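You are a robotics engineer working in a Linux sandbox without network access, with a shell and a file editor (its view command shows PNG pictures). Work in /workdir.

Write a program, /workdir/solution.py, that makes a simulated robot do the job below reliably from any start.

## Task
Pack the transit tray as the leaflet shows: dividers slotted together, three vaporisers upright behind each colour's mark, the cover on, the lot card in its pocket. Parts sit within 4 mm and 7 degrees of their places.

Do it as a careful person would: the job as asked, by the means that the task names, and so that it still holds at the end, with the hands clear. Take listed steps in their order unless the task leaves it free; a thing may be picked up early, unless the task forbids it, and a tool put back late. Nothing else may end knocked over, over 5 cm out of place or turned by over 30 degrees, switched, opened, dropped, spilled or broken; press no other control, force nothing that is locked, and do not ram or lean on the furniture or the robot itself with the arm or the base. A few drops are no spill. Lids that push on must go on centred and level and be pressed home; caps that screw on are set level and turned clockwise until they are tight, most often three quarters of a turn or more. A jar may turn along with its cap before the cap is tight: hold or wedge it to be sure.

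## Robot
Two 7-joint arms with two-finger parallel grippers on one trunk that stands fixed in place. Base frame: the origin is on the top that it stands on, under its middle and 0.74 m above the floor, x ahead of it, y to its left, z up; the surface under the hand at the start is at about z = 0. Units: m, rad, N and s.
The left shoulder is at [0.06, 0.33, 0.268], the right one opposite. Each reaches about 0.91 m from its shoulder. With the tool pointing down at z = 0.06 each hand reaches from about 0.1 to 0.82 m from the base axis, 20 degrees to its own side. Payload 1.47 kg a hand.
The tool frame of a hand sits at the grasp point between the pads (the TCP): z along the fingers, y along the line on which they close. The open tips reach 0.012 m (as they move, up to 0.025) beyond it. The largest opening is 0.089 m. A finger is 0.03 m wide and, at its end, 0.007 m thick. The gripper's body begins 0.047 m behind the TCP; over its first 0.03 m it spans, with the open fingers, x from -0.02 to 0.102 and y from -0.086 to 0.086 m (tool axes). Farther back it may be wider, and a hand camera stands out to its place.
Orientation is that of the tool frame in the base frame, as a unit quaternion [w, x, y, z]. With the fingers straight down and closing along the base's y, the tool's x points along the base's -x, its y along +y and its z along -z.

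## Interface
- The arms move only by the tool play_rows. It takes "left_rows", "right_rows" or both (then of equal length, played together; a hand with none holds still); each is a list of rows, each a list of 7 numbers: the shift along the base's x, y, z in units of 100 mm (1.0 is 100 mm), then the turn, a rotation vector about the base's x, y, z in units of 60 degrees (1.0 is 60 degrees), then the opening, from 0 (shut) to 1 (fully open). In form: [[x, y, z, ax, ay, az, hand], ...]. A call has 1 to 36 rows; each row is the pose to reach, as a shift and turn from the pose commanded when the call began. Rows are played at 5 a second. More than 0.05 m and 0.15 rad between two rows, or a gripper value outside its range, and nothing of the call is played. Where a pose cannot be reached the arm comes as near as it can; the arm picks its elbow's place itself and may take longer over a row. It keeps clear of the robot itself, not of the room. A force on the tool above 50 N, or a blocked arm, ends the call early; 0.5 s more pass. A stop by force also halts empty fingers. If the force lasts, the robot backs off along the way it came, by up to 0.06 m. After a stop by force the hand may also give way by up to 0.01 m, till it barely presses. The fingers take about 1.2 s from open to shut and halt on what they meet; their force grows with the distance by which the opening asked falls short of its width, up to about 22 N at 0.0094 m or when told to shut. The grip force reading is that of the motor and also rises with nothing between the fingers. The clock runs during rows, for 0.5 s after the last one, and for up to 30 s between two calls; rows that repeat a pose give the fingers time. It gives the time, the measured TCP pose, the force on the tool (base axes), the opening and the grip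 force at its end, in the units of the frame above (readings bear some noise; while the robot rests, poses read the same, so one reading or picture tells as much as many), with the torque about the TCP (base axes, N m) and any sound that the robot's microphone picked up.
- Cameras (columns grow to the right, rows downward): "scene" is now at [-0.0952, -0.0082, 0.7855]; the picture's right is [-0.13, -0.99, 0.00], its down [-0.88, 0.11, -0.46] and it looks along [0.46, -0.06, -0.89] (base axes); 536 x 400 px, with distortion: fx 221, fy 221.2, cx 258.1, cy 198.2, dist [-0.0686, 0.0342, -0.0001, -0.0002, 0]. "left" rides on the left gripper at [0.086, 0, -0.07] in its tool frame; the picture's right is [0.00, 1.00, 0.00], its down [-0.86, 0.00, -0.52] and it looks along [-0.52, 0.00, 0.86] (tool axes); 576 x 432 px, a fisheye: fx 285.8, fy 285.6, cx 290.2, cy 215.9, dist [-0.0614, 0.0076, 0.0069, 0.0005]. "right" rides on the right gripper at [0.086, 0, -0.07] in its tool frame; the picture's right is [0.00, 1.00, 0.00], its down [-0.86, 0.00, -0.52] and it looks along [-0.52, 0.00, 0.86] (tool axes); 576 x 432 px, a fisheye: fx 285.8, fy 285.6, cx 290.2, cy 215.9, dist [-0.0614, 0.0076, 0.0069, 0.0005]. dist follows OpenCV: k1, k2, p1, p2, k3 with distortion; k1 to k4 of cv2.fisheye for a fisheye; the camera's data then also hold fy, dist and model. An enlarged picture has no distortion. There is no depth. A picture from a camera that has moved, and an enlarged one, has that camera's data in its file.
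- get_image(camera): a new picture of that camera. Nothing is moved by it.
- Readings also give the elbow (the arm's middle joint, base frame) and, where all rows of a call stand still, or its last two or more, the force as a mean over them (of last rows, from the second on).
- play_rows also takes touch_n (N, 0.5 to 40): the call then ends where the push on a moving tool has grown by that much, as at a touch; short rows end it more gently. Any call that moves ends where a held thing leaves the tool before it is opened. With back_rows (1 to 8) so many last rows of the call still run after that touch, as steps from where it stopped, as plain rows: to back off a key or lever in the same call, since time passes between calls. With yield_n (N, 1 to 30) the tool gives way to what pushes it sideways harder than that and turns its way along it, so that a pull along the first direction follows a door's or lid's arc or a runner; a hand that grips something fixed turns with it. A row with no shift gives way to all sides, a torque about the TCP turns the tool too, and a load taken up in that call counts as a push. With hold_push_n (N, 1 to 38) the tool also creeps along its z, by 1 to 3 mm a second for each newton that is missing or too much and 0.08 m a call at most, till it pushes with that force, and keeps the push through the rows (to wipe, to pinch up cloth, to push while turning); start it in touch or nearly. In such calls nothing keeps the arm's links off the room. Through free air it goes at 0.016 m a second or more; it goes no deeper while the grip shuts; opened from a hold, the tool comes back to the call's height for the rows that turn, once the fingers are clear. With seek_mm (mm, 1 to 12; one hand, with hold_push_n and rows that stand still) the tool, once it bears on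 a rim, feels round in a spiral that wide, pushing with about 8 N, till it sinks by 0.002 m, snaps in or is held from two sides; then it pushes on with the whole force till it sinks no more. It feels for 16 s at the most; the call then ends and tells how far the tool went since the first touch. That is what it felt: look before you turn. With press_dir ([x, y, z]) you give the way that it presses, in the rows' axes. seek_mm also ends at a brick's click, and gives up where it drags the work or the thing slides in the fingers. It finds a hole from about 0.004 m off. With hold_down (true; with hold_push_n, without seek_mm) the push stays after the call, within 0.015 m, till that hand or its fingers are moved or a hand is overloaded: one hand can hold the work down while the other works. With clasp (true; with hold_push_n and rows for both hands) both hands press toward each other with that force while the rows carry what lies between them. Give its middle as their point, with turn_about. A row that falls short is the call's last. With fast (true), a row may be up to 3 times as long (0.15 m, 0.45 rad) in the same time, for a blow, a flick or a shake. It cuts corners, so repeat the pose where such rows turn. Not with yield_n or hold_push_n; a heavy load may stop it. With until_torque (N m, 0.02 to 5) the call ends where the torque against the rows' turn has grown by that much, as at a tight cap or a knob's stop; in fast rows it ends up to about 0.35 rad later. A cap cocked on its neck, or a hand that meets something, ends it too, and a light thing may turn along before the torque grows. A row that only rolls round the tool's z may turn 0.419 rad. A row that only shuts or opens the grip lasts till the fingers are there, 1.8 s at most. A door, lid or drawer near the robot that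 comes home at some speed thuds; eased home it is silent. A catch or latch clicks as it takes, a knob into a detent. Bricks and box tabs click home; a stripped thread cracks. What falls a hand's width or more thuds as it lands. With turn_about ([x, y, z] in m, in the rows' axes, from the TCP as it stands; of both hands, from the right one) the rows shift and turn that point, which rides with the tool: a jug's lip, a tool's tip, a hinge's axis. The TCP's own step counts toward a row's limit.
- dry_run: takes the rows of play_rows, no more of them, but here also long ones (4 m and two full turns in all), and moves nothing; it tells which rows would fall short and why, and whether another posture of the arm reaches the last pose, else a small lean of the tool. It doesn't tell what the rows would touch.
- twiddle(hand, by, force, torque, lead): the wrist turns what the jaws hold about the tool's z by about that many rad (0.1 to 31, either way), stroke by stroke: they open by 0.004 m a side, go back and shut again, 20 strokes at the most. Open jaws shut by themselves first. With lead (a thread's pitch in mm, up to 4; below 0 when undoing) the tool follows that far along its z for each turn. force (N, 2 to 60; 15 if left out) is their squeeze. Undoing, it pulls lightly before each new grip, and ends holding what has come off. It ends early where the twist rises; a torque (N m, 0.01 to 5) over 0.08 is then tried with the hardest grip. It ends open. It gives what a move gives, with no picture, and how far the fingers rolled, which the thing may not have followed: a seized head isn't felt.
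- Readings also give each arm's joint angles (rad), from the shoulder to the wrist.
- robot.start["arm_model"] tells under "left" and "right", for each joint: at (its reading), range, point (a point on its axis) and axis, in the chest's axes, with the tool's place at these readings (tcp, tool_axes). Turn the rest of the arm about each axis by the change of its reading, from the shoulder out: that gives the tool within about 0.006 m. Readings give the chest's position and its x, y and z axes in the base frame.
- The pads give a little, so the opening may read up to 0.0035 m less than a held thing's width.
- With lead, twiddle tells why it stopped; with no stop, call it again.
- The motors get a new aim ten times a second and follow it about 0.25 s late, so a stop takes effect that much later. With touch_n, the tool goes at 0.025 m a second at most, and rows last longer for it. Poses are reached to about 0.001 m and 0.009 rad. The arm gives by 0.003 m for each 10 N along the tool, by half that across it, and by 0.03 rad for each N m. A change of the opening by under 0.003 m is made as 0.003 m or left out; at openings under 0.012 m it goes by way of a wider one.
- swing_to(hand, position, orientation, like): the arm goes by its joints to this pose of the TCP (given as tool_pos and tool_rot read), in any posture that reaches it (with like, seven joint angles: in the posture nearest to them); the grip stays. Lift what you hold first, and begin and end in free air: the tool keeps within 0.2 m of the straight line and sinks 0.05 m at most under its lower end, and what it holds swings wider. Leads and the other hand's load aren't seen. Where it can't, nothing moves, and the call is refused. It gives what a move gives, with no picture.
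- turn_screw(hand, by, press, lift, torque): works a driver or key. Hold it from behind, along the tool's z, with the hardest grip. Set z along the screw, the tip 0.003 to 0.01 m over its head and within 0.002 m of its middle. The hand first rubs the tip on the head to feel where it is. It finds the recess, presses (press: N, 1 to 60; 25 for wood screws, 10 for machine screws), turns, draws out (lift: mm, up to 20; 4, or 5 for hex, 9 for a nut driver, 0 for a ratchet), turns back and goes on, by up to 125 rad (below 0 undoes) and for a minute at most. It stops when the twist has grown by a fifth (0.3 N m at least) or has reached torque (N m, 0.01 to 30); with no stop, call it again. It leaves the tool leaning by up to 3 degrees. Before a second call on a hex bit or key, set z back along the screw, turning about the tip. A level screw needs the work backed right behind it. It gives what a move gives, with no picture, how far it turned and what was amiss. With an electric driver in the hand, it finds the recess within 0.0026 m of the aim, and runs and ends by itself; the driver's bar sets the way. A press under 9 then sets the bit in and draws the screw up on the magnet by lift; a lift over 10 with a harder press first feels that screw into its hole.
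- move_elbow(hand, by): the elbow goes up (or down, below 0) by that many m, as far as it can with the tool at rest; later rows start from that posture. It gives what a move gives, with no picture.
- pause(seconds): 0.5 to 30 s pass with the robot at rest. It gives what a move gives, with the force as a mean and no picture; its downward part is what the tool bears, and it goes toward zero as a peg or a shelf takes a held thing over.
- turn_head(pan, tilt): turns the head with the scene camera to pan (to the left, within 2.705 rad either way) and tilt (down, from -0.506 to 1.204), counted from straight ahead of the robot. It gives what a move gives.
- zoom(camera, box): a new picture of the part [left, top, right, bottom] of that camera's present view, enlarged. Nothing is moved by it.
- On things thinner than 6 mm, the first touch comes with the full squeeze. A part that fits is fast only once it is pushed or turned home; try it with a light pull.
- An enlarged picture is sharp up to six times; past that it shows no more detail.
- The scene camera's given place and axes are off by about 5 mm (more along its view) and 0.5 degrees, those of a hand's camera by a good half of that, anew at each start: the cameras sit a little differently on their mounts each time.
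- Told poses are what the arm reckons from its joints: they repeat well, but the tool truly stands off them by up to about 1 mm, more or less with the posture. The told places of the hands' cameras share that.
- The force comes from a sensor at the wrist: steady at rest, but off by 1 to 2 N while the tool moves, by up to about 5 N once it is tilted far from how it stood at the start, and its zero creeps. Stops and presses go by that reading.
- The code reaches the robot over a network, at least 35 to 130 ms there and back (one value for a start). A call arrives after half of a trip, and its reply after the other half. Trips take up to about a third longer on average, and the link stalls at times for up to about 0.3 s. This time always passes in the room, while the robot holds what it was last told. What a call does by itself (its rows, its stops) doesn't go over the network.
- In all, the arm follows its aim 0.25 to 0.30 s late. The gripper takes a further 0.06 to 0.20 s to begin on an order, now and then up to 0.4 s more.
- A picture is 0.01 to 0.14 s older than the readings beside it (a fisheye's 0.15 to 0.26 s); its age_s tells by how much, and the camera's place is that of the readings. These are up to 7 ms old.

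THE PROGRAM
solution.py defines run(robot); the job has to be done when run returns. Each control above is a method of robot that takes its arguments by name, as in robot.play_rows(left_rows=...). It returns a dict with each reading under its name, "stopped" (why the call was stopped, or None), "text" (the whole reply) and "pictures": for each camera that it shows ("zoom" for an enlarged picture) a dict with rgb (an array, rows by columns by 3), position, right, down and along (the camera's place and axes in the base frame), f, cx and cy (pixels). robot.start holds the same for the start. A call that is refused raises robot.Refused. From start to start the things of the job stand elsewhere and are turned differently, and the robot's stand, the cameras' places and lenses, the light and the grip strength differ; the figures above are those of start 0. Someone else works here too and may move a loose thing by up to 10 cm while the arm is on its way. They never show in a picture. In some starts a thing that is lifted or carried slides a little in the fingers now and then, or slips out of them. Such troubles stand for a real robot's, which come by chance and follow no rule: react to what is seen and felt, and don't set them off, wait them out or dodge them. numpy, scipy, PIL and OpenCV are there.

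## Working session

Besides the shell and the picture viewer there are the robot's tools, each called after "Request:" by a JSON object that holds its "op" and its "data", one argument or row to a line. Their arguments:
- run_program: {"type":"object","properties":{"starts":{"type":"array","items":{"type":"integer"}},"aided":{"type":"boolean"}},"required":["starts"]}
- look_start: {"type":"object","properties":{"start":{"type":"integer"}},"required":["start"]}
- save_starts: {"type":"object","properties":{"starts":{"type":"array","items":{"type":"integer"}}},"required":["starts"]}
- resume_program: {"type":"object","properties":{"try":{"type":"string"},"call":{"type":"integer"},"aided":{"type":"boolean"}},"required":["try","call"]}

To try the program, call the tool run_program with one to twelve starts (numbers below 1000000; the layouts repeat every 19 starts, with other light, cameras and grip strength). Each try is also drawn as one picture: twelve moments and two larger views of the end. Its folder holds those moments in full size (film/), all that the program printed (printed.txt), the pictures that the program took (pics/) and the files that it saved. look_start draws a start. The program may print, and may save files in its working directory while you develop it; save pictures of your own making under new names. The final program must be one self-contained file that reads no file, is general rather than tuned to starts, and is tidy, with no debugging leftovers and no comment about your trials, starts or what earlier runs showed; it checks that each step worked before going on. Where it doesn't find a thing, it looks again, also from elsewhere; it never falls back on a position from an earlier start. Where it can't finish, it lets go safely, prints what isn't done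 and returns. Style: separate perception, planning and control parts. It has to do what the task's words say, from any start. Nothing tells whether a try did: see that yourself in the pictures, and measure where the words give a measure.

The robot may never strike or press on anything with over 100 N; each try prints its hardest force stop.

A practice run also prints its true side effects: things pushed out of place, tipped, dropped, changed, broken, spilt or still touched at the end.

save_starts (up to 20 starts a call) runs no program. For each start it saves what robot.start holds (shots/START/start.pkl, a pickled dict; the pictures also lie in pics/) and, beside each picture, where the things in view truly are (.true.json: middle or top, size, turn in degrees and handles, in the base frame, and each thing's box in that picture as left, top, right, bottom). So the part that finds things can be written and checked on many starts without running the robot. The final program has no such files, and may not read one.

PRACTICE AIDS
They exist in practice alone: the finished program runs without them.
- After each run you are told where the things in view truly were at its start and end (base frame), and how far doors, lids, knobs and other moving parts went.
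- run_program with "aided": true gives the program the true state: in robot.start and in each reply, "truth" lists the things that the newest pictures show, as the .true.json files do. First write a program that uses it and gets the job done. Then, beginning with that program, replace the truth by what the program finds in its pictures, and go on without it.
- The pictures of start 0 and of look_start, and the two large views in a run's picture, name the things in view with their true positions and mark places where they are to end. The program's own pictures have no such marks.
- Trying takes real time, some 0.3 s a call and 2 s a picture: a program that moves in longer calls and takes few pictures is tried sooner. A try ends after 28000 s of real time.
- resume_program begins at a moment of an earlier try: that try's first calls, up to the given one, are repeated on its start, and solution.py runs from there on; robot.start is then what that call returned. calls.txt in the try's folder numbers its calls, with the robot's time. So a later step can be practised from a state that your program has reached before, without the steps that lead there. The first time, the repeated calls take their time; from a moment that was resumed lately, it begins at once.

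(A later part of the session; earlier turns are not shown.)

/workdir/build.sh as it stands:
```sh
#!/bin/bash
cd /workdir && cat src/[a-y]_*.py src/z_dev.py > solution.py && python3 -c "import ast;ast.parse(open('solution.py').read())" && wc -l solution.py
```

View /workdir/v/a.png

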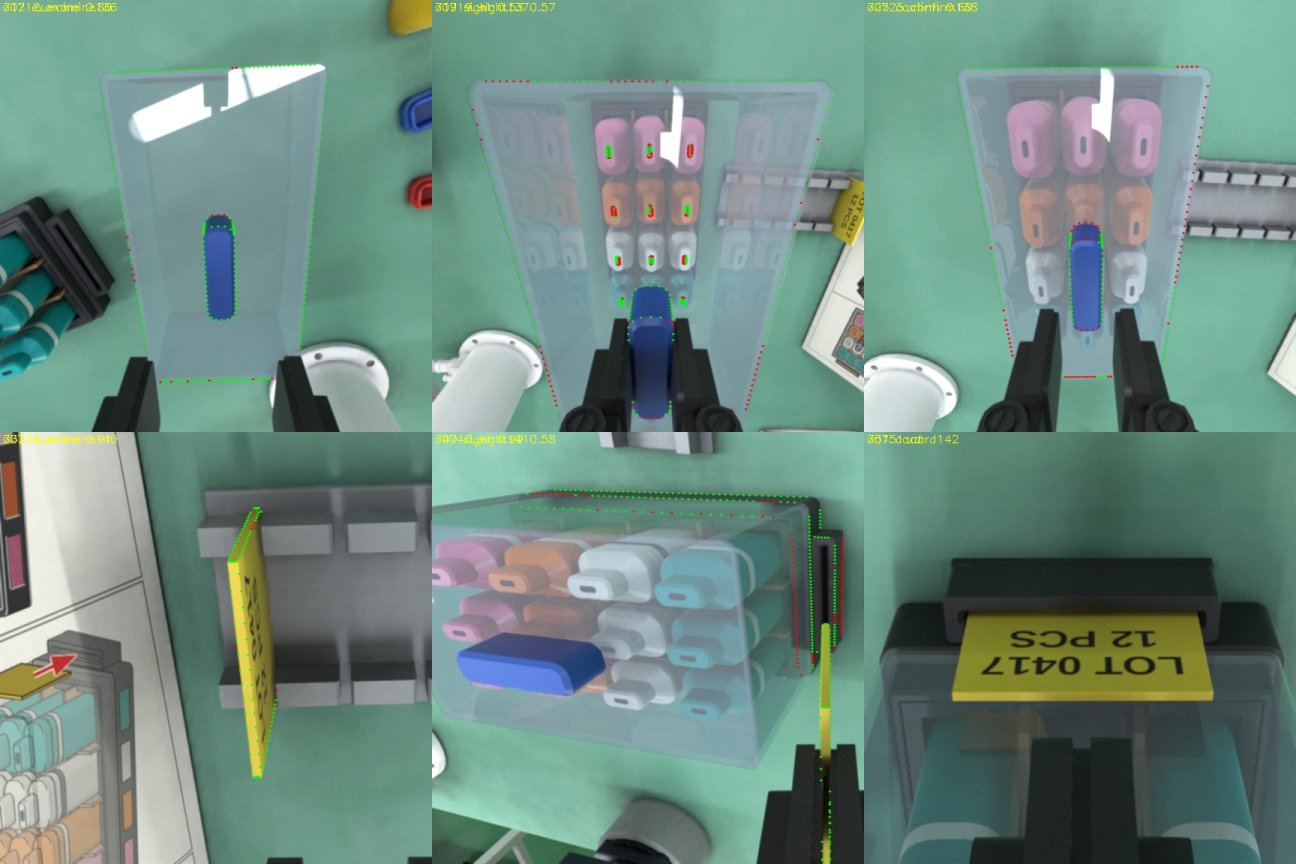

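```bash
cd /workdir && ./build.sh && wc -l src/*.py && cat src/a_head.py src/b_shapes.py
```

```text
1619 solution.py
  116 src/a_head.py
  233 src/b_shapes.py
  433 src/c_see.py
  277 src/d_plan.py
  134 src/e_arm.py
  313 src/f_job.py
  113 src/z_dev.py
 1619 total
"""Packs the transit tray: dividers, vaporisers, cover and lot card.

Lengths are in millimetres and angles in radians; poses are 4 x 4 matrices in
the robot's base frame. The frame of a part sits in the middle of its
underside, with x along its long side and z up. The frame of the tray has x
towards the card pocket; its colour marks are on the -y wall.
"""
import itertools
from collections import namedtuple
from dataclasses import dataclass

import cv2
import numpy as np
from scipy.optimize import least_squares
from scipy.spatial.transform import Rotation


# =============================================================================
# Geometry
# =============================================================================

def shift(x=0.0, y=0.0, z=0.0):
    pose = np.eye(4)
    pose[:3, 3] = x, y, z
    return pose


def turn(x=0.0, y=0.0, z=0.0):
    """The pose that turns by a rotation vector."""
    pose = np.eye(4)
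    pose[:3, :3] = cv2.Rodrigues(np.array([x, y, z], float))[0]
    return pose


def nudge(twist):
    """The pose for a shift (three numbers) and a rotation vector (three more)."""
    return shift(*twist[:3]) @ turn(*twist[3:])


def on_table(x, y, yaw, z=0.0):
    return shift(x, y, z) @ turn(z=yaw)


def inverse(pose):
    return np.linalg.inv(pose)


def moved(pose, points):
    return np.asarray(points, float) @ pose[:3, :3].T + pose[:3, 3]


def heading(pose):
    return np.arctan2(pose[1, 0], pose[0, 0])


def wrap(angle):
    return (angle + np.pi) % (2 * np.pi) - np.pi


def rotation_between(start, end):
    """The rotation vector, in base axes, that turns one pose into another."""
    return Rotation.from_matrix(end[:3, :3] @ start[:3, :3].T).as_rotvec()


def distance(a, b):
    return np.linalg.norm(a[:3, 3] - b[:3, 3])


def ramp(value, low, high):
    return np.clip((value - low) / (high - low), 0.0, 1.0)


def around(reach, step):
    """Evenly spaced values from -reach to reach."""
    return np.arange(-int(reach / step), int(reach / step) + 1) * step


class Box(namedtuple("Box", "pose low high")):
    """A solid block between two corners in the frame of a pose."""

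    def at(self, pose):
        return Box(pose @ self.pose, self.low, self.high)

    def lattice(self, count=2):
        axes = [np.linspace(a, b, count) for a, b in zip(self.low, self.high)]
        return moved(self.pose, list(itertools.product(*axes)))

    def gap(self, points):
        """The distance of each point from the block, negative inside it."""
        local = moved(inverse(self.pose), points)
        beyond = np.maximum(self.low - local, local - self.high)
        return np.linalg.norm(np.maximum(beyond, 0), axis=1) + np.minimum(beyond.max(1), 0)

    def hides(self, points, eye):
        back = inverse(self.pose)
        local = moved(back, points)
        ray = moved(back, eye) - local
        ray[ray == 0] = 1e-9
        first, second = (self.low - local) / ray, (self.high - local) / ray
        enter, leave = np.minimum(first, second).max(1), np.maximum(first, second).min(1)
        return (enter < leave) & (leave > 0) & (enter < 1)


def block(x, y, z):
    """A Box from three ranges; a single number stands for a range about zero."""
    ranges = np.array([(-r, r) if np.isscalar(r) else r for r in (x, y, z)], float)
    return Box(np.eye(4), ranges[:, 0], ranges[:, 1])


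def hidden(points, eye, boxes):
    out = np.zeros(len(points), bool)
    for box in boxes:
        out |= box.hides(points, eye)
    return out


# =============================================================================
# The things of the job and the hand
# =============================================================================

PITCH_X, PITCH_Y = 42.6, 28.6           # of the tray's cells
FLOOR, LEDGE, RIM = 3.5, 23.4, 37.8     # heights of the tray
POCKET_X, POCKET_TOP = 103.5, 21.6
RACK_FLOOR, RACK_PITCH = 3.9, 24.0
COLOURS = ("pink", "orange", "white", "teal")

FINGERTIP = 24.7                        # beyond the TCP, at narrow openings
FULL_OPENING = 88.8
POINT_DOWN = turn(x=np.pi)              # tool z down, hand camera towards +x
CAMERA_MOUNT = shift(86.0, 0.0, -70.0) @ turn(y=-0.5439) @ turn(z=np.pi / 2)


class Shape:
    """The edges of a rigid thing as sample points, and the blocks that fill it."""

    def __init__(self):
        self.points, self.tangents, self.facing = (np.zeros((0, 3)) for _ in range(3))
        self.columns, self.solids = [], []

    def add(self, points, tangents, facing):
        self.points = np.vstack([self.points, points])
        self.tangents = np.vstack([self.tangents, np.broadcast_to(tangents, points.shape)])
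        self.facing = np.vstack([self.facing, np.broadcast_to(facing, points.shape)])

    def line(self, start, end, step=4.0, facing=(0, 0, 0)):
        """A straight edge; with facing, it shows only from that side."""
        start, span = np.array(start, float), np.subtract(end, start)
        count = max(1, round(np.linalg.norm(span) / step))
        self.add(start + np.outer((np.arange(count) + 0.5) / count, span),
                 span / np.linalg.norm(span), facing)

    def frame(self, x, y, z, corner, step=4.0):
        """The four straight sides of a level rectangle."""
        (x0, x1), (y0, y1) = x, y
        for side in (y0, y1):
            self.line((x0 + corner, side, z), (x1 - corner, side, z), step)
        for side in (x0, x1):
            self.line((side, y0 + corner, z), (side, y1 - corner, z), step / 2)

    def ring(self, a, b, radius, z, slope, step=1.5):
        """A level rounded rectangle under a face whose normal rises by slope."""
        points, normals = rounded_outline(a, b, radius, step)
        self.add(np.c_[points, np.full(len(points), z)],
                 np.c_[-normals[:, 1], normals[:, 0], np.zeros(len(points))],
                 np.c_[normals * np.cos(slope), np.full(len(points), np.sin(slope))])

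    def column(self, a, b, radius, z0, z1, step=2.0):
        """An upright rounded prism, whose outline depends on where it is seen from."""
        self.columns.append((rounded_outline(a, b, radius, 0.3)[0], np.arange(z0, z1, step)))

    def seen_from(self, eye):
        """The edge points that show from a place in the thing's frame, with tangents."""
        shows = ((eye - self.points) * self.facing).sum(1) >= 0
        points, tangents = [self.points[shows]], [self.tangents[shows]]
        for outline, heights in self.columns:
            ray = outline - eye[:2]
            bearing = np.arctan2(ray[:, 0] * eye[1] - ray[:, 1] * eye[0], -ray @ eye[:2])
            if np.ptp(bearing) < 2.0:
                for limb in outline[[bearing.argmin(), bearing.argmax()]]:
                    points.append(np.c_[np.tile(limb, (len(heights), 1)), heights])
                    tangents.append(np.tile([0.0, 0.0, 1.0], (len(heights), 1)))
        points, tangents = np.vstack(points), np.vstack(tangents)
        ray = eye - points
        ray /= np.linalg.norm(ray, axis=1, keepdims=True)
        shows = ~hidden(points + 0.3 * ray, eye, self.solids) & (abs((ray * tangents).sum(1)) < 0.97)
        return points[shows], tangents[shows]


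def rounded_outline(a, b, radius, step):
    """Points round a rounded rectangle and their outward normals."""
    points, normals = [], []
    for quarter, (sx, sy) in enumerate([(1, 1), (-1, 1), (-1, -1), (1, -1)]):
        centre = np.array([sx * (a - radius), sy * (b - radius)])
        count = max(1, round(radius * np.pi / 2 / step))
        for angle in (quarter + (np.arange(count) + 0.5) / count) * np.pi / 2:
            normals.append(np.array([np.cos(angle), np.sin(angle)]))
            points.append(centre + radius * normals[-1])
        angle = (quarter + 1) * np.pi / 2
        normal = np.array([np.cos(angle), np.sin(angle)])
        length = 2 * ((a, b)[quarter % 2] - radius)
        count = round(length / step)
        for along in (np.arange(count) + 0.5) * length / max(count, 1):
            normals.append(normal)
            points.append(centre + radius * normal + along * np.array([-normal[1], normal[0]]))
    return np.array(points), np.array(normals)


def between_notches(half_length, notches, half_width):
    """The stretches of an edge that its notches leave."""
    ends = [-half_length] + [n + s * half_width for n in notches for s in (-1, 1)] + [half_length]
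    return list(zip(ends[::2], ends[1::2]))


def tray_shape():
    shape = Shape()
    x, y = 83.9, 41.6
    grooves_x, grooves_y = (-PITCH_X, 0.0, PITCH_X), (-PITCH_Y / 2, PITCH_Y / 2)
    for side in (-1, 1):
        for z in (RIM, FLOOR):
            for a, b in between_notches(x - 1.5, grooves_x, 5.0):
                shape.line((a, side * y, z), (b, side * y, z), 6.0)
            for a, b in between_notches(y - 1.5, grooves_y, 5.0):
                shape.line((side * x, a, z), (side * x, b, z), 3.0)
        for edge in (-1.7, 1.7):
            for groove in grooves_x:
                shape.line((groove + edge, side * y, 8), (groove + edge, side * y, 34), 6.0)
            for groove in grooves_y:
                shape.line((side * x, groove + edge, 8), (side * x, groove + edge, 34), 6.0)
        for out, z, outside in ((7.0, RIM, 1), (8.1, RIM - 1.1, -1)):      # the rim's chamfer
            shape.line((-x, side * (y + out), z), (x, side * (y + out), z), 6.0, (0, side * outside, 0))
            shape.line((side * (x + out), -y, z), (side * (x + out), y, z), 3.0, (side * outside, 0, 0))
    for z in (0.0, LEDGE):
        shape.frame((-96.5, 96.5), (-54.2, 54.2), z, 6.0)
    for side in (-1, 1):
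        shape.line((98, side * 36.2, POCKET_TOP), (108, side * 36.2, POCKET_TOP), 2.0)
    shape.line((110.8, -33, POCKET_TOP), (110.8, 33, POCKET_TOP), 2.0)
    shape.line((110.5, -33, 0), (110.5, 33, 0), 2.0)
    for side in (-1, 1):
        shape.solids += [
            block(sorted((side * (x + 0.3), side * 91.0)), 48.7, (-5, RIM - 0.3)),
            block(91.0, sorted((side * (y + 0.3), side * 48.7)), (-5, RIM - 0.3)),
            block(sorted((side * (x + 0.3), side * 96.2)), 53.9, (-5, LEDGE - 0.3)),
            block(96.2, sorted((side * (y + 0.3), side * 53.9)), (-5, LEDGE - 0.3))]
    shape.solids += [block(90.0, 50.0, (-5, FLOOR - 0.3)),
                     block((96.0, 110.2), 35.8, (-5, POCKET_TOP - 0.3))]
    return shape


def plate_shape(length, thickness, height, slots=()):
    shape = Shape()
    x, y = length / 2, thickness / 2
    for side in (-1, 1):
        for a, b in between_notches(x - 1.0, slots, 4.0):
            shape.line((a, side * y, height), (b, side * y, height), 4.0)
        shape.line((side * x, -0.7, height), (side * x, 0.7, height), 0.14)
        shape.line((side * x, -0.7, 0), (side * x, 0.7, 0), 0.2, facing=(side, 0, 0))
        for slot in slots:
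            shape.line((slot + side * 3.2, -0.6, height), (slot + side * 3.2, 0.6, height), 0.3)
        shape.line((side * (x - 2), -y, 0), (side * 30, -y, 0), facing=(0, -1, 0))
        shape.line((side * (x - 2), y, 0), (side * 30, y, 0), facing=(0, 1, 0))
        for face in (-y, y):
            shape.line((side * x, face, 4), (side * x, face, height - 1), 3.0)
            for slot in slots:
                shape.line((slot + side * 1.7, face, 26), (slot + side * 1.7, face, height - 3),
                           2.5, facing=(0, face, 0))
    shape.solids = [block(x - 0.1, y - 0.1, (0.1, height - 0.1))]
    return shape


def vaporiser_shape():
    shape = Shape()
    up = np.pi / 2
    shape.ring(4.05, 1.45, 1.44, 109.3, up, 0.6)        # the slot in the mouthpiece
    shape.ring(10.0, 4.0, 3.5, 109.3, up)
    shape.ring(11.3, 5.3, 5.0, 96.9, 0.0)
    shape.ring(18.6, 11.8, 9.0, 91.2, 0.8)
    for z in (71.7, 77.0):                              # the band
        shape.ring(19.0, 12.0, 9.0, z, 0.0)
    shape.ring(19.0, 12.0, 9.0, 0.8, 0.0)
    shape.column(19.0, 12.0, 9.0, 6.0, 90.0, 3.0)
    shape.column(11.3, 5.3, 5.0, 99.0, 107.5, 1.5)
    shape.solids = [block(18.6, 5.0, (0.5, 90.5)), block(12.0, 11.6, (0.5, 90.5)),
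                    block(16.1, 9.1, (0.5, 90.5)), block(9.5, 3.8, (90, 109.0))]
    return shape


def load_shape():
    """The mouthpieces of a full tray, which show through the cover when the tray does not."""
    shape, one = Shape(), Shape()
    one.ring(4.05, 1.45, 1.44, FLOOR + 109.3, np.pi / 2, 1.0)
    for column, row in itertools.product((-1.5, -0.5, 0.5, 1.5), (-1, 0, 1)):
        shape.add(one.points + (column * PITCH_X, row * PITCH_Y, 0), one.tangents, one.facing)
    return shape


def cover_shape():
    shape = Shape()
    shape.frame((-95.5, 95.5), (-53.2, 53.2), 95.7, 5.0)
    for side in (-1, 1):
        shape.line((-90, side * 53.2, 0), (90, side * 53.2, 0), facing=(0, side, 0))
        shape.line((side * 95.5, -48, 0), (side * 95.5, 48, 0), facing=(side, 0, 0))
    shape.ring(28.0, 8.0, 6.2, 119.2, np.pi / 2, 3.0)   # the handle
    shape.ring(28.0, 8.0, 6.2, 99.0, 0.0, 3.0)
    shape.column(28.0, 8.0, 6.2, 101.0, 117.0)
    shape.solids = [block(26.0, 6.0, (99.0, 119.0))]
    return shape


# half: half the size along x and y; grip_z: the height of the fingertips on
# the part; width: its thickness there.
Kind = namedtuple("Kind", "name shape half height grip_z width")
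LONG = Kind("long divider", plate_shape(175.8, 2.6, 46.0, (-PITCH_X, 0.0, PITCH_X)),
            (87.9, 1.3), 46.0, 33.0, 2.6)
SHORT = Kind("short divider", plate_shape(91.2, 2.6, 46.0), (45.6, 1.3), 46.0, 35.0, 2.6)
CARD = Kind("lot card", plate_shape(60.0, 2.4, 52.0), (30.0, 1.2), 52.0, 45.0, 2.4)
VAPORISER = Kind("vaporiser", vaporiser_shape(), (19.0, 12.0), 109.3, 99.0, 10.6)
COVER = Kind("cover", cover_shape(), (95.5, 53.2), 119.2, 103.0, 16.0)
TRAY, LOAD = tray_shape(), load_shape()
TRAY_BLOCK = block((-97, 111), 55, (0, 50))
RACK_ORDER = (LONG, LONG, SHORT, SHORT, SHORT, CARD)


def bulk(kind, margin=0.0):
    """Blocks that enclose a part."""
    x, y = kind.half[0] + margin, kind.half[1] + margin
    if kind is VAPORISER:
        return [block(x, y, (0, 94.0 + margin)), block(11.3 + margin, 5.3 + margin, (90, 109.3 + margin))]
    if kind is COVER:
        return [block(x, y, (0, 99.0 + margin)), block(28 + margin, 8 + margin, (90, 119.2 + margin))]
    return [block(x, y, (0, kind.height + margin))]


def hand_blocks(opening):
    """Blocks that enclose the fingers, their links and the palm, in the tool frame."""
    gap = opening / 2
    tip = FINGERTIP - max(0.0, opening - 45.0) * 0.29
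    blocks = [block(24.0, 52.0, (-77, -46))]
    for side in (-1, 1):
        blocks += [block(16.5, sorted((side * gap, side * (gap + 7))), (tip - 43, tip + 0.7)),
                   block(11.0, sorted((side * gap, side * (gap + 13.5))), (tip - 43, tip - 7)),
                   block(11.0, sorted((side * (gap - 1), side * (gap + 20))), (-50, tip - 41)),
                   block(11.0, sorted((side * gap, side * (gap + 50))), (-75, tip - 52))]
    return blocks


WRIST_BLOCKS = [block(40.0, 54.0, (-210, -77)), block((68, 112), 20.0, (-110, -62)),
                block((-59, -30), 22.0, (-123, -78))]
```

```bash
cd /workdir && cat src/c_see.py
```

```text
# =============================================================================
# Perception: pictures
# =============================================================================

class Lens:
    """The projection of a picture: a fisheye, or a pinhole for enlarged ones."""

    def __init__(self, picture):
        self.size = np.array(picture["rgb"].shape[1::-1])
        self.focal = np.array([picture["f"], picture.get("fy", picture["f"])])
        self.centre = np.array([picture["cx"], picture["cy"]])
        self.bend = picture["dist"] if picture.get("model") == "fisheye" else None

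    def radius(self, angle):
        return angle * np.polyval([*self.bend[::-1], 1.0], angle * angle)

    def project(self, points):
        """The pixels of points given in the camera's frame."""
        if self.bend is None:
            scale = 1.0 / np.maximum(points[..., 2], 1e-3)
        else:
            off_axis = np.maximum(np.hypot(points[..., 0], points[..., 1]), 1e-9)
            scale = self.radius(np.minimum(np.arctan2(off_axis, points[..., 2]), 1.4)) / off_axis
        return self.centre + self.focal * points[..., :2] * scale[..., None]

    def rays(self, pixels):
        plane = (pixels - self.centre) / self.focal
        if self.bend is None:
            return np.c_[plane, np.ones(len(plane))]
        radius = np.maximum(np.linalg.norm(plane, axis=1), 1e-9)
        angles = np.linspace(0.0, 1.4, 200)
        angle = np.interp(radius, self.radius(angles), angles)
        return np.c_[plane * (np.sin(angle) / radius)[:, None], np.cos(angle)]

    def covers(self, pixels, margin):
        inside = ((pixels > margin) & (pixels < self.size - 1 - margin)).all(-1)
        if self.bend is not None:
            inside &= np.linalg.norm(pixels - self.centre, axis=-1) < self.size[0] / 2 - 6 - margin
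        return inside


def sample(image, pixels):
    """An image's values at an array of pixels with two leading axes."""
    return cv2.remap(image, pixels.astype(np.float32), None, cv2.INTER_LINEAR,
                     borderMode=cv2.BORDER_REPLICATE)


def bench_colour(rgb):
    """The colour of the green bench top in a wide picture, as a white reference."""
    pixels = rgb[:280:3, 60:-60:3].reshape(-1, 3).astype(float) + 1
    red, green, blue = np.log(pixels).T
    bench = (abs(green - red - 0.42) < 0.24) & (abs(green - blue - 0.11) < 0.13) & (pixels[:, 1] > 45)
    return np.median(pixels[bench], axis=0) if bench.sum() > 500 else np.array([85.0, 125.0, 112.0])


class View:
    """A picture of a hand camera, with the pose of the tool that carries it."""

    def __init__(self, picture, tool, opening, mount, bench):
        self.rgb, self.lens = picture["rgb"], Lens(picture)
        self.tool, self.camera = tool, tool @ mount
        self.eye = self.camera[:3, 3]
        self.hand = [b.at(tool) for b in hand_blocks(opening)]
        self.bench = bench
        self.smooth = cv2.GaussianBlur(16 * np.sqrt(self.rgb.astype(np.float32)), (0, 0), 0.8)
        self.colours, self.edges = {}, {}

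    def project(self, points):
        return self.lens.project(moved(inverse(self.camera), points))

    def colour(self, name):
        """For each pixel, how well it matches a named colour (0 to 1)."""
        if not self.colours:
            soft = cv2.GaussianBlur(self.rgb.astype(np.float32), (0, 0), 0.7)
            self.colours = colour_classes(soft, self.bench)
        return self.colours[name]

    def shows(self, point):
        point = np.reshape(point, (1, 3))
        return self.lens.covers(self.project(point), 12)[0] and not hidden(point, self.eye, self.hand)[0]

    def clear(self):
        """For each pixel, 1 where it shows the room and 0 where it shows the hand."""
        width, height = self.lens.size
        pixels = np.stack(np.meshgrid(np.arange(1.5, width, 4), np.arange(1.5, height, 4)), -1)
        flat = pixels.reshape(-1, 2)
        far = moved(self.camera, 500 * self.lens.rays(flat))
        free = self.lens.covers(flat, 1) & ~hidden(far, self.eye, self.hand)
        free = cv2.erode(free.reshape(pixels.shape[:2]).astype(np.float32), np.ones((3, 3)))
        return cv2.resize(free, (width, height))


def colour_classes(rgb, bench):
    tone = np.log((rgb + 8) / (bench + 8)).astype(np.float32)
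    light, red, blue = tone[..., 1], tone[..., 0] - tone[..., 1], tone[..., 2] - tone[..., 1]
    grey = ramp(np.hypot(red - 0.34, blue - 0.12), 0.24, 0.12)
    return {"pink": ramp(red, 0.48, 0.7) * ramp(blue, 0.14, 0.27),
            "orange": ramp(red, 0.62, 0.8) * ramp(blue, -0.15, -0.35),
            "teal": ramp(red, -0.15, -0.45) * ramp(blue, 0.45, 0.3) * ramp(blue, -0.15, -0.02),
            "white": grey * ramp(light, -0.35, -0.02),
            "dark": grey * ramp(light, -0.35, -0.6),
            "blue": ramp(blue, 0.33, 0.52) * ramp(red, 0.4, 0.25),
            "misty": ramp(np.hypot(red - 0.17, blue - 0.16), 0.15, 0.08),
            "brown": ramp(abs(red - 0.57), 0.3, 0.18) * ramp(blue, 0.05, -0.06),
            "yellow": ramp(abs(red - 0.38), 0.3, 0.18) * ramp(blue, -0.15, -0.35)}


# =============================================================================
# Perception: finding things roughly, by colour
# =============================================================================

CELL = 2.5


class Plan:
    """Maps from above of where several views agree on a colour at a height."""

    def __init__(self, views, centre=(320.0, -50.0), reach=(330.0, 680.0)):
        self.views = [(view, view.clear()) for view in views]
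        self.x, self.y = (np.arange(c - r, c + r, CELL) for c, r in zip(centre, reach))
        self.lookups = {}

    def lookup(self, z):
        if z not in self.lookups:
            grid = np.stack(np.meshgrid(self.x, self.y, [z], indexing="ij"), -1)[:, :, 0]
            self.lookups[z] = []
            for view, clear in self.views:
                pixels = view.project(grid).astype(np.float32)
                steep = (view.eye[2] - z) / np.linalg.norm(view.eye - grid, axis=-1)
                weight = (sample(clear, pixels) * steep ** 6).astype(np.float32)
                self.lookups[z].append((view, pixels, weight))
        return self.lookups[z]

    def layer(self, colour, heights):
        total = 0.0
        for z in heights:
            looks = self.lookup(z)
            seen = sum(sample(view.colour(colour), pixels) * weight for view, pixels, weight in looks)
            total = total + seen / (sum(weight for _, _, weight in looks) + 0.01)
        return total / len(heights)

    def match(self, stencils, yaws, count=1, apart=30.0):
        """The best places for stencils, as (score, pose).

        Each stencil is a layer, a weight and a test that tells which points of
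        the thing's own frame it covers; the last item is its reach.
        """
        best = np.full((len(self.x), len(self.y)), -9.0, np.float32)
        best_yaw = np.zeros_like(best)
        for yaw in yaws:
            score = 0.0
            for layer, weight, covers, reach in stencils:
                steps = np.arange(-int(reach / CELL), int(reach / CELL) + 1) * CELL
                dx, dy = np.meshgrid(steps, steps, indexing="ij")
                kernel = covers(dx * np.cos(yaw) + dy * np.sin(yaw),
                                dy * np.cos(yaw) - dx * np.sin(yaw)).astype(np.float32)
                score = score + cv2.filter2D(layer, -1, kernel * (weight / kernel.sum()),
                                             borderType=cv2.BORDER_CONSTANT)
            best_yaw[score > best] = yaw
            best = np.maximum(best, score)
        found = []
        for _ in range(count):
            i, j = np.unravel_index(best.argmax(), best.shape)
            found.append((float(best[i, j]), on_table(self.x[i], self.y[j], best_yaw[i, j])))
            best[np.hypot(*np.meshgrid(self.x - self.x[i], self.y - self.y[j], indexing="ij")) < apart] = -9
        return found


def slab(a, b, x0=0.0, y0=0.0):
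    """A stencil's test for a rectangle with half sides a and b."""
    return lambda x, y: ramp(abs(x - x0), a + 1.5, a - 1.5) * ramp(abs(y - y0), b + 1.5, b - 1.5)


def border(a, b, width):
    """A stencil's test for a strip round such a rectangle."""
    return lambda x, y: slab(a + width, b + width)(x, y) - slab(a, b)(x, y)


def spot_tray(plan):
    dark = plan.layer("dark", (8.0, 20.0))
    outline = lambda x, y: border(83, 41, 12)(x, y) + slab(6, 35, 103)(x, y)
    around = lambda x, y: border(100, 58, 10)(x, y) * (1 - slab(10, 40, 105)(x, y))
    return plan.match([(dark, 1.0, outline, 120), (dark, -0.8, around, 132)],
                      np.radians(np.arange(0, 360, 4)))[0]


def spot_rack(plan, first):
    """The rack, in the frame of its first slot, when it holds the parts from first on."""
    slots = list(enumerate(RACK_ORDER))[first:]
    middle = RACK_PITCH * (first + 5) / 2
    brown, yellow = plan.layer("brown", (36.0, 46.0)), plan.layer("yellow", (36.0, 46.0, 54.0))
    card = slab(30, 2.5, 0, 5 * RACK_PITCH - middle)
    stencils = [(yellow, 0.4 if first < 5 else 1.0, card, 75)]
    if first < 5:
        strips = [slab(kind.half[0], 2.5, 0, k * RACK_PITCH - middle) for k, kind in slots[:-1]]
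        ends = [slab(6, 4, side * (kind.half[0] + 10), k * RACK_PITCH - middle)
                for k, kind in slots[:-1] for side in (-1, 1)]
        stencils += [(brown, 1.0, lambda x, y: sum(s(x, y) for s in strips), 110),
                     (brown, -0.6, lambda x, y: sum(s(x, y) for s in ends), 125)]
    else:
        stencils += [(yellow, -1.0, border(33, 8, 8), 48),
                     (plan.layer("dark", (8.0,)), 0.3, slab(22, 55, 0, -62), 122)]
    score, pose = plan.match(stencils, np.radians(np.arange(0, 360, 4)))[0]
    return score, pose @ shift(y=-middle)


def spot_cover(plan, z=0.0):
    blue, misty = plan.layer("blue", (z + 100.0, z + 116.0)), plan.layer("misty", (z + 95.0,))
    return plan.match([(blue, 1.0, slab(27, 7), 32), (blue, -1.0, border(33, 13, 10), 50),
                       (misty, 0.3, border(80, 38, 12), 108), (misty, -0.2, border(100, 58, 10), 132)],
                      np.radians(np.arange(0, 180, 4)))[0]


def spot_vaporisers(plan, colour, count):
    body = plan.layer(colour, (62.0, 84.0, 93.0))
    top = plan.layer(colour, (104.0,))
    return plan.match([(body, 0.7, slab(17, 10), 24), (top, 0.3, slab(11, 5), 16),
                       (body, -0.7, border(22, 15, 7), 40)],
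                      np.radians(np.arange(0, 180, 10)), count)


# =============================================================================
# Perception: placing things exactly, by their edges
# =============================================================================

Fit = namedtuple("Fit", "pose quality")


def edge_maps(view, blur):
    """How clearly each pixel lies on an edge, for eight directions of its normal."""
    blur = round(max(blur, 0.6), 1)
    if blur not in view.edges:
        dx, dy = (cv2.Sobel(view.smooth, -1, *order, scale=0.25) for order in ((1, 0), (0, 1)))
        xx, xy, yy = (dx * dx).sum(2), (dx * dy).sum(2), (dy * dy).sum(2)
        maps = []
        for angle in np.arange(8) * np.pi / 8:
            c, s = np.cos(angle), np.sin(angle)
            across = c * c * xx + 2 * c * s * xy + s * s * yy
            strength = np.sqrt(np.maximum(across - 2 * (xx + yy - across), 0))
            maps.append(cv2.GaussianBlur(np.tanh(strength / 14), (0, 0), blur))
        view.edges = {blur: np.array(maps)}
    return view.edges[blur]


def visible_edges(view, shape, to_camera, clutter):
    """A shape's edge points that a view shows, with their pixels, normals and scale."""
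    points, tangents = shape.seen_from(inverse(to_camera)[:3, 3])
    seen = moved(to_camera, points)
    pixels = view.lens.project(seen)
    keep = view.lens.covers(pixels, 4) & (seen[:, 2] > 20)
    keep &= ~hidden(moved(view.camera, seen), view.eye, clutter)
    points, tangents, pixels, seen = points[keep], tangents[keep], pixels[keep], seen[keep]
    along = view.lens.project(moved(to_camera, points + 0.1 * tangents)) - pixels
    along /= np.linalg.norm(along, axis=1, keepdims=True) + 1e-12
    scale = view.lens.focal[0] / np.linalg.norm(seen, axis=1)
    return points, pixels, np.c_[-along[:, 1], along[:, 0]], scale


def edge_scores(view, shape, poses, offsets, clutter, step):
    """How well a shape's edges match a view for each pose and each offset (base axes)."""
    back = inverse(view.camera)
    scores, maps = np.zeros((len(poses), len(offsets))), None
    for k, pose in enumerate(poses):
        points, _, normals, scale = visible_edges(view, shape, back @ pose, view.hand + clutter)
        if len(points) < 10:
            continue
        if maps is None:
            maps = edge_maps(view, 0.45 * step * np.median(scale))
        some = slice(None, None, 1 + len(points) // 260)
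        bins = np.rint(np.arctan2(normals[some, 1], normals[some, 0]) * 8 / np.pi).astype(int) % 8
        pixels = view.lens.project(moved(back @ pose, points[some]) + (offsets @ back[:3, :3].T)[:, None])
        u, v = np.moveaxis(np.rint(np.clip(pixels, 0, view.lens.size - 1)).astype(int), -1, 0)
        scores[k] = (maps[bins, v, u] * view.lens.covers(pixels, 1)).mean(1)
    return scores


def scan(view, shape, poses, offsets, clutter, step):
    """The best of some poses, each tried at all offsets."""
    scores = edge_scores(view, shape, poses, np.array(offsets, float), clutter, step)
    best, offset = np.unravel_index(scores.argmax(), scores.shape)
    return shift(*offsets[offset]) @ poses[best]


def vouch(views, kind, poses):
    """The best of some rough poses of a part, and how well the three nearest views bear it out."""
    middle = moved(poses[0], (0, 0, 0.9 * kind.height))
    near = sorted((view for view in views if view.shows(middle)),
                  key=lambda view: np.linalg.norm(view.eye - middle))[:3]
    if len(near) < 2:
        return Fit(poses[0], 0.0)
    offsets = np.array(list(itertools.product(around(8.8, 1.25), around(8.8, 1.25), [0.0])))
    scores = np.array([edge_scores(view, kind.shape, poses, offsets, [], 0.0) for view in near])
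    best = scores.max(2).sum(0).argmax()
    return Fit(shift(*offsets[scores[:, best].argmax(1)].mean(0)) @ poses[best], scores[:, best].max(1).mean())


def nearest_edges(view, pixels, normals, reach):
    """Each pixel's offset along its normal to the clearest edge within reach, or NaN."""
    steps = np.arange(-np.ceil(reach) - 1, np.ceil(reach) + 1.1, 0.5)
    line = pixels[:, None] + steps[None, :, None] * normals[:, None]
    along = np.c_[-normals[:, 1], normals[:, 0]][:, None]
    profile = sum(sample(view.smooth, line + k * along) for k in (-2, -1, 0, 1, 2)) / 5
    slope, steps = np.linalg.norm(profile[:, 3:] - profile[:, :-3], axis=2), steps[1:-2] + 0.25
    inner = slope[:, 1:-1]
    peak = (inner >= slope[:, :-2]) & (inner > slope[:, 2:]) & (inner > 1.6)
    merit = peak * np.sqrt(inner) * np.exp(-(steps[1:-1] / reach) ** 2)
    rows, at = np.arange(len(pixels)), merit.argmax(1) + 1
    before, top, after = (slope[rows, at + k] for k in (-1, 0, 1))
    offset = steps[at] + 0.25 * (before - after) / np.minimum(before - 2 * top + after, -1e-6)
    return np.where(merit.max(1) > 0, offset, np.nan), top


def settle(views, shape, to_camera, spread, clutter, start=0.0):
    """Adjusts parameters till a shape's edges lie on those of the pictures.

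    to_camera(parameters, view) is the shape's pose in a view's camera frame
    and spread the size that each parameter is expected to have. Returns the
    parameters and, for each view, the share of edge points that agree.
    """
    spread = np.array(spread, float)
    values = start / spread
    for reach in (2.0, 1.4, 1.0, 0.7, 0.6):
        matches = []
        for view in views:
            points, pixels, normals, scale = visible_edges(
                view, shape, to_camera(values * spread, view), view.hand + clutter)
            if len(points) < 10:
                return values * spread, [0.0] * len(views)
            offset, slope = nearest_edges(view, pixels, normals, max(1.8, reach * np.median(scale)))
            hit = np.isfinite(offset)
            matches.append((view, points[hit], (pixels + offset[:, None] * normals)[hit], normals[hit],
                            scale[hit], np.tanh(slope[hit] / 8), len(points)))

        def misses(trial):
            return [((view.lens.project(moved(to_camera(trial * spread, view), points)) - target)
                     * normals).sum(1) / scale for view, points, target, normals, scale, _, _ in matches]

        miss = np.concatenate(misses(values))
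        slopes = np.column_stack([(np.concatenate(misses(values + 0.01 * unit)) - miss) / 0.01
                                  for unit in np.eye(len(values))])
        clarity = np.concatenate([match[5] for match in matches])
        change = np.zeros(len(values))
        for _ in range(6):
            weight = clarity / (1 + ((miss + slopes @ change) / (0.35 * reach)) ** 2) / 0.8 ** 2
            change = -np.linalg.solve(slopes.T * weight @ slopes + np.eye(len(values)),
                                      slopes.T * weight @ miss + values)
        values += change
    return values * spread, [((abs(miss) < np.maximum(0.35, 0.7 / match[4])) * match[5]).sum() / match[6]
                             for miss, match in zip(misses(values), matches)]


def fit_standing(view, shape, guess, clutter=(), reach=10.0, swing=0.1, swing_step=0.025, lift=0.0):
    """The pose of a thing that stands level, within reach, swing and lift of a guess."""
    clutter, step = list(clutter), max(1.0, reach / 14)
    scanned = scan(view, shape, [guess @ turn(z=yaw) for yaw in around(swing, swing_step)],
                   list(itertools.product(around(reach, step), around(reach, step), around(lift, 3.0))),
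                   clutter, step)

    def refine(start):
        values, (quality,) = settle([view], shape, lambda p, v: inverse(v.camera) @ start @ on_table(*p),
                                    (5.0, 5.0, 0.1, lift + 1e-3), clutter)
        return Fit(start @ on_table(*values), quality)

    as_guessed, elsewhere = refine(guess), refine(scanned)
    return elsewhere if elsewhere.quality > as_guessed.quality + 0.02 else as_guessed


def fit_mount(views, poses, shape, clutter):
    """A camera's mount and the pose of a thing on the bench, from views at several turns of the hand.

    poses tells where the thing seems to stand in each view by itself.
    """
    spread = np.array([9, 9, 0.1, 3, 3, 6, 0.005, 0.005, 0.005])
    points = shape.points[::20]
    first = shift(z=-poses[0][2, 3]) @ poses[0]

    def to_camera(p, view):
        return inverse(view.tool @ CAMERA_MOUNT @ nudge(p[3:])) @ first @ on_table(*p[:3])

    def misses(p):
        return np.concatenate([p / spread] + [
            (view.lens.project(moved(to_camera(p, view), points)) - view.project(moved(pose, points))).ravel() / 6
            for view, pose in zip(views, poses)])

    start = least_squares(misses, np.zeros(9), x_scale=spread).x
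    values, quality = settle(views, shape, to_camera, spread, clutter, start)
    return CAMERA_MOUNT @ nudge(values[3:]), Fit(first @ on_table(*values[:3]), min(quality))


def fit_held(view, shape, hold):
    """The pose, in the tool frame, of a part that may have slid between the fingers."""
    pads = shift(z=FINGERTIP - 6.0)

    def refine(start, freedom):
        def to_camera(p, v):
            return inverse(v.camera) @ v.tool @ pads @ nudge(p) @ inverse(pads) @ start

        values, (quality,) = settle([view], shape, to_camera,
                                    (1.0, 1.0, 0.4 * freedom, 0.004, 0.004 * freedom, 0.006), [])
        return Fit(pads @ nudge(values) @ inverse(pads) @ start, quality)

    steps = np.arange(-8.0, 8.1)
    scanned = scan(view, shape, [view.tool @ pads @ turn(y=pitch) @ inverse(pads) @ hold
                                 for pitch in np.arange(-0.24, 0.25, 0.02)],
                   [view.tool[:3, :3] @ (x, 0, z + 4) for x in steps for z in steps], [], 1.0)
    as_taken, slid = refine(hold, 1.0), refine(inverse(view.tool) @ scanned, 5.0)
    return slid if slid.quality > as_taken.quality + 0.08 else as_taken


def find_vaporisers(views, plan, colour, tray):
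    """The upright vaporisers of a colour that stand outside the tray, the surest first."""
    fits = []
    for score, pose in spot_vaporisers(plan, colour, 24 if colour == "white" else 8):
        if score > 0.1 and distance(pose, tray) < 560 and TRAY_BLOCK.at(tray).gap(pose[None, :3, 3])[0] > 5:
            fits.append(vouch(views, VAPORISER, [on_table(*pose[:2, 3], yaw) for yaw in around(1.5, 0.21)]))
    return sorted((fit for fit in fits if fit.quality > 0.6), key=lambda fit: -fit.quality)


def colour_shares(view, points):
    """How much of each vaporiser colour a view shows at some points."""
    pixels = view.project(points)[None]
    return np.array([sample(view.colour(name), pixels).mean() for name in COLOURS])


def read_marks(view, tray):
    """The colours of the four marks from -x to +x, and the clearness of the worst."""
    shares = [colour_shares(view, block((x - 11, x + 11), (-54.3, -54.3), (8.5, 15.5)).at(tray).lattice(5))
              for x in PITCH_X * (np.arange(4) - 1.5)]
    order = max(itertools.permutations(range(4)),
                key=lambda order: sum(shares[k][c] for k, c in enumerate(order)))
    return [COLOURS[c] for c in order], sorted(shares[k][c] for k, c in enumerate(order))[1]
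```

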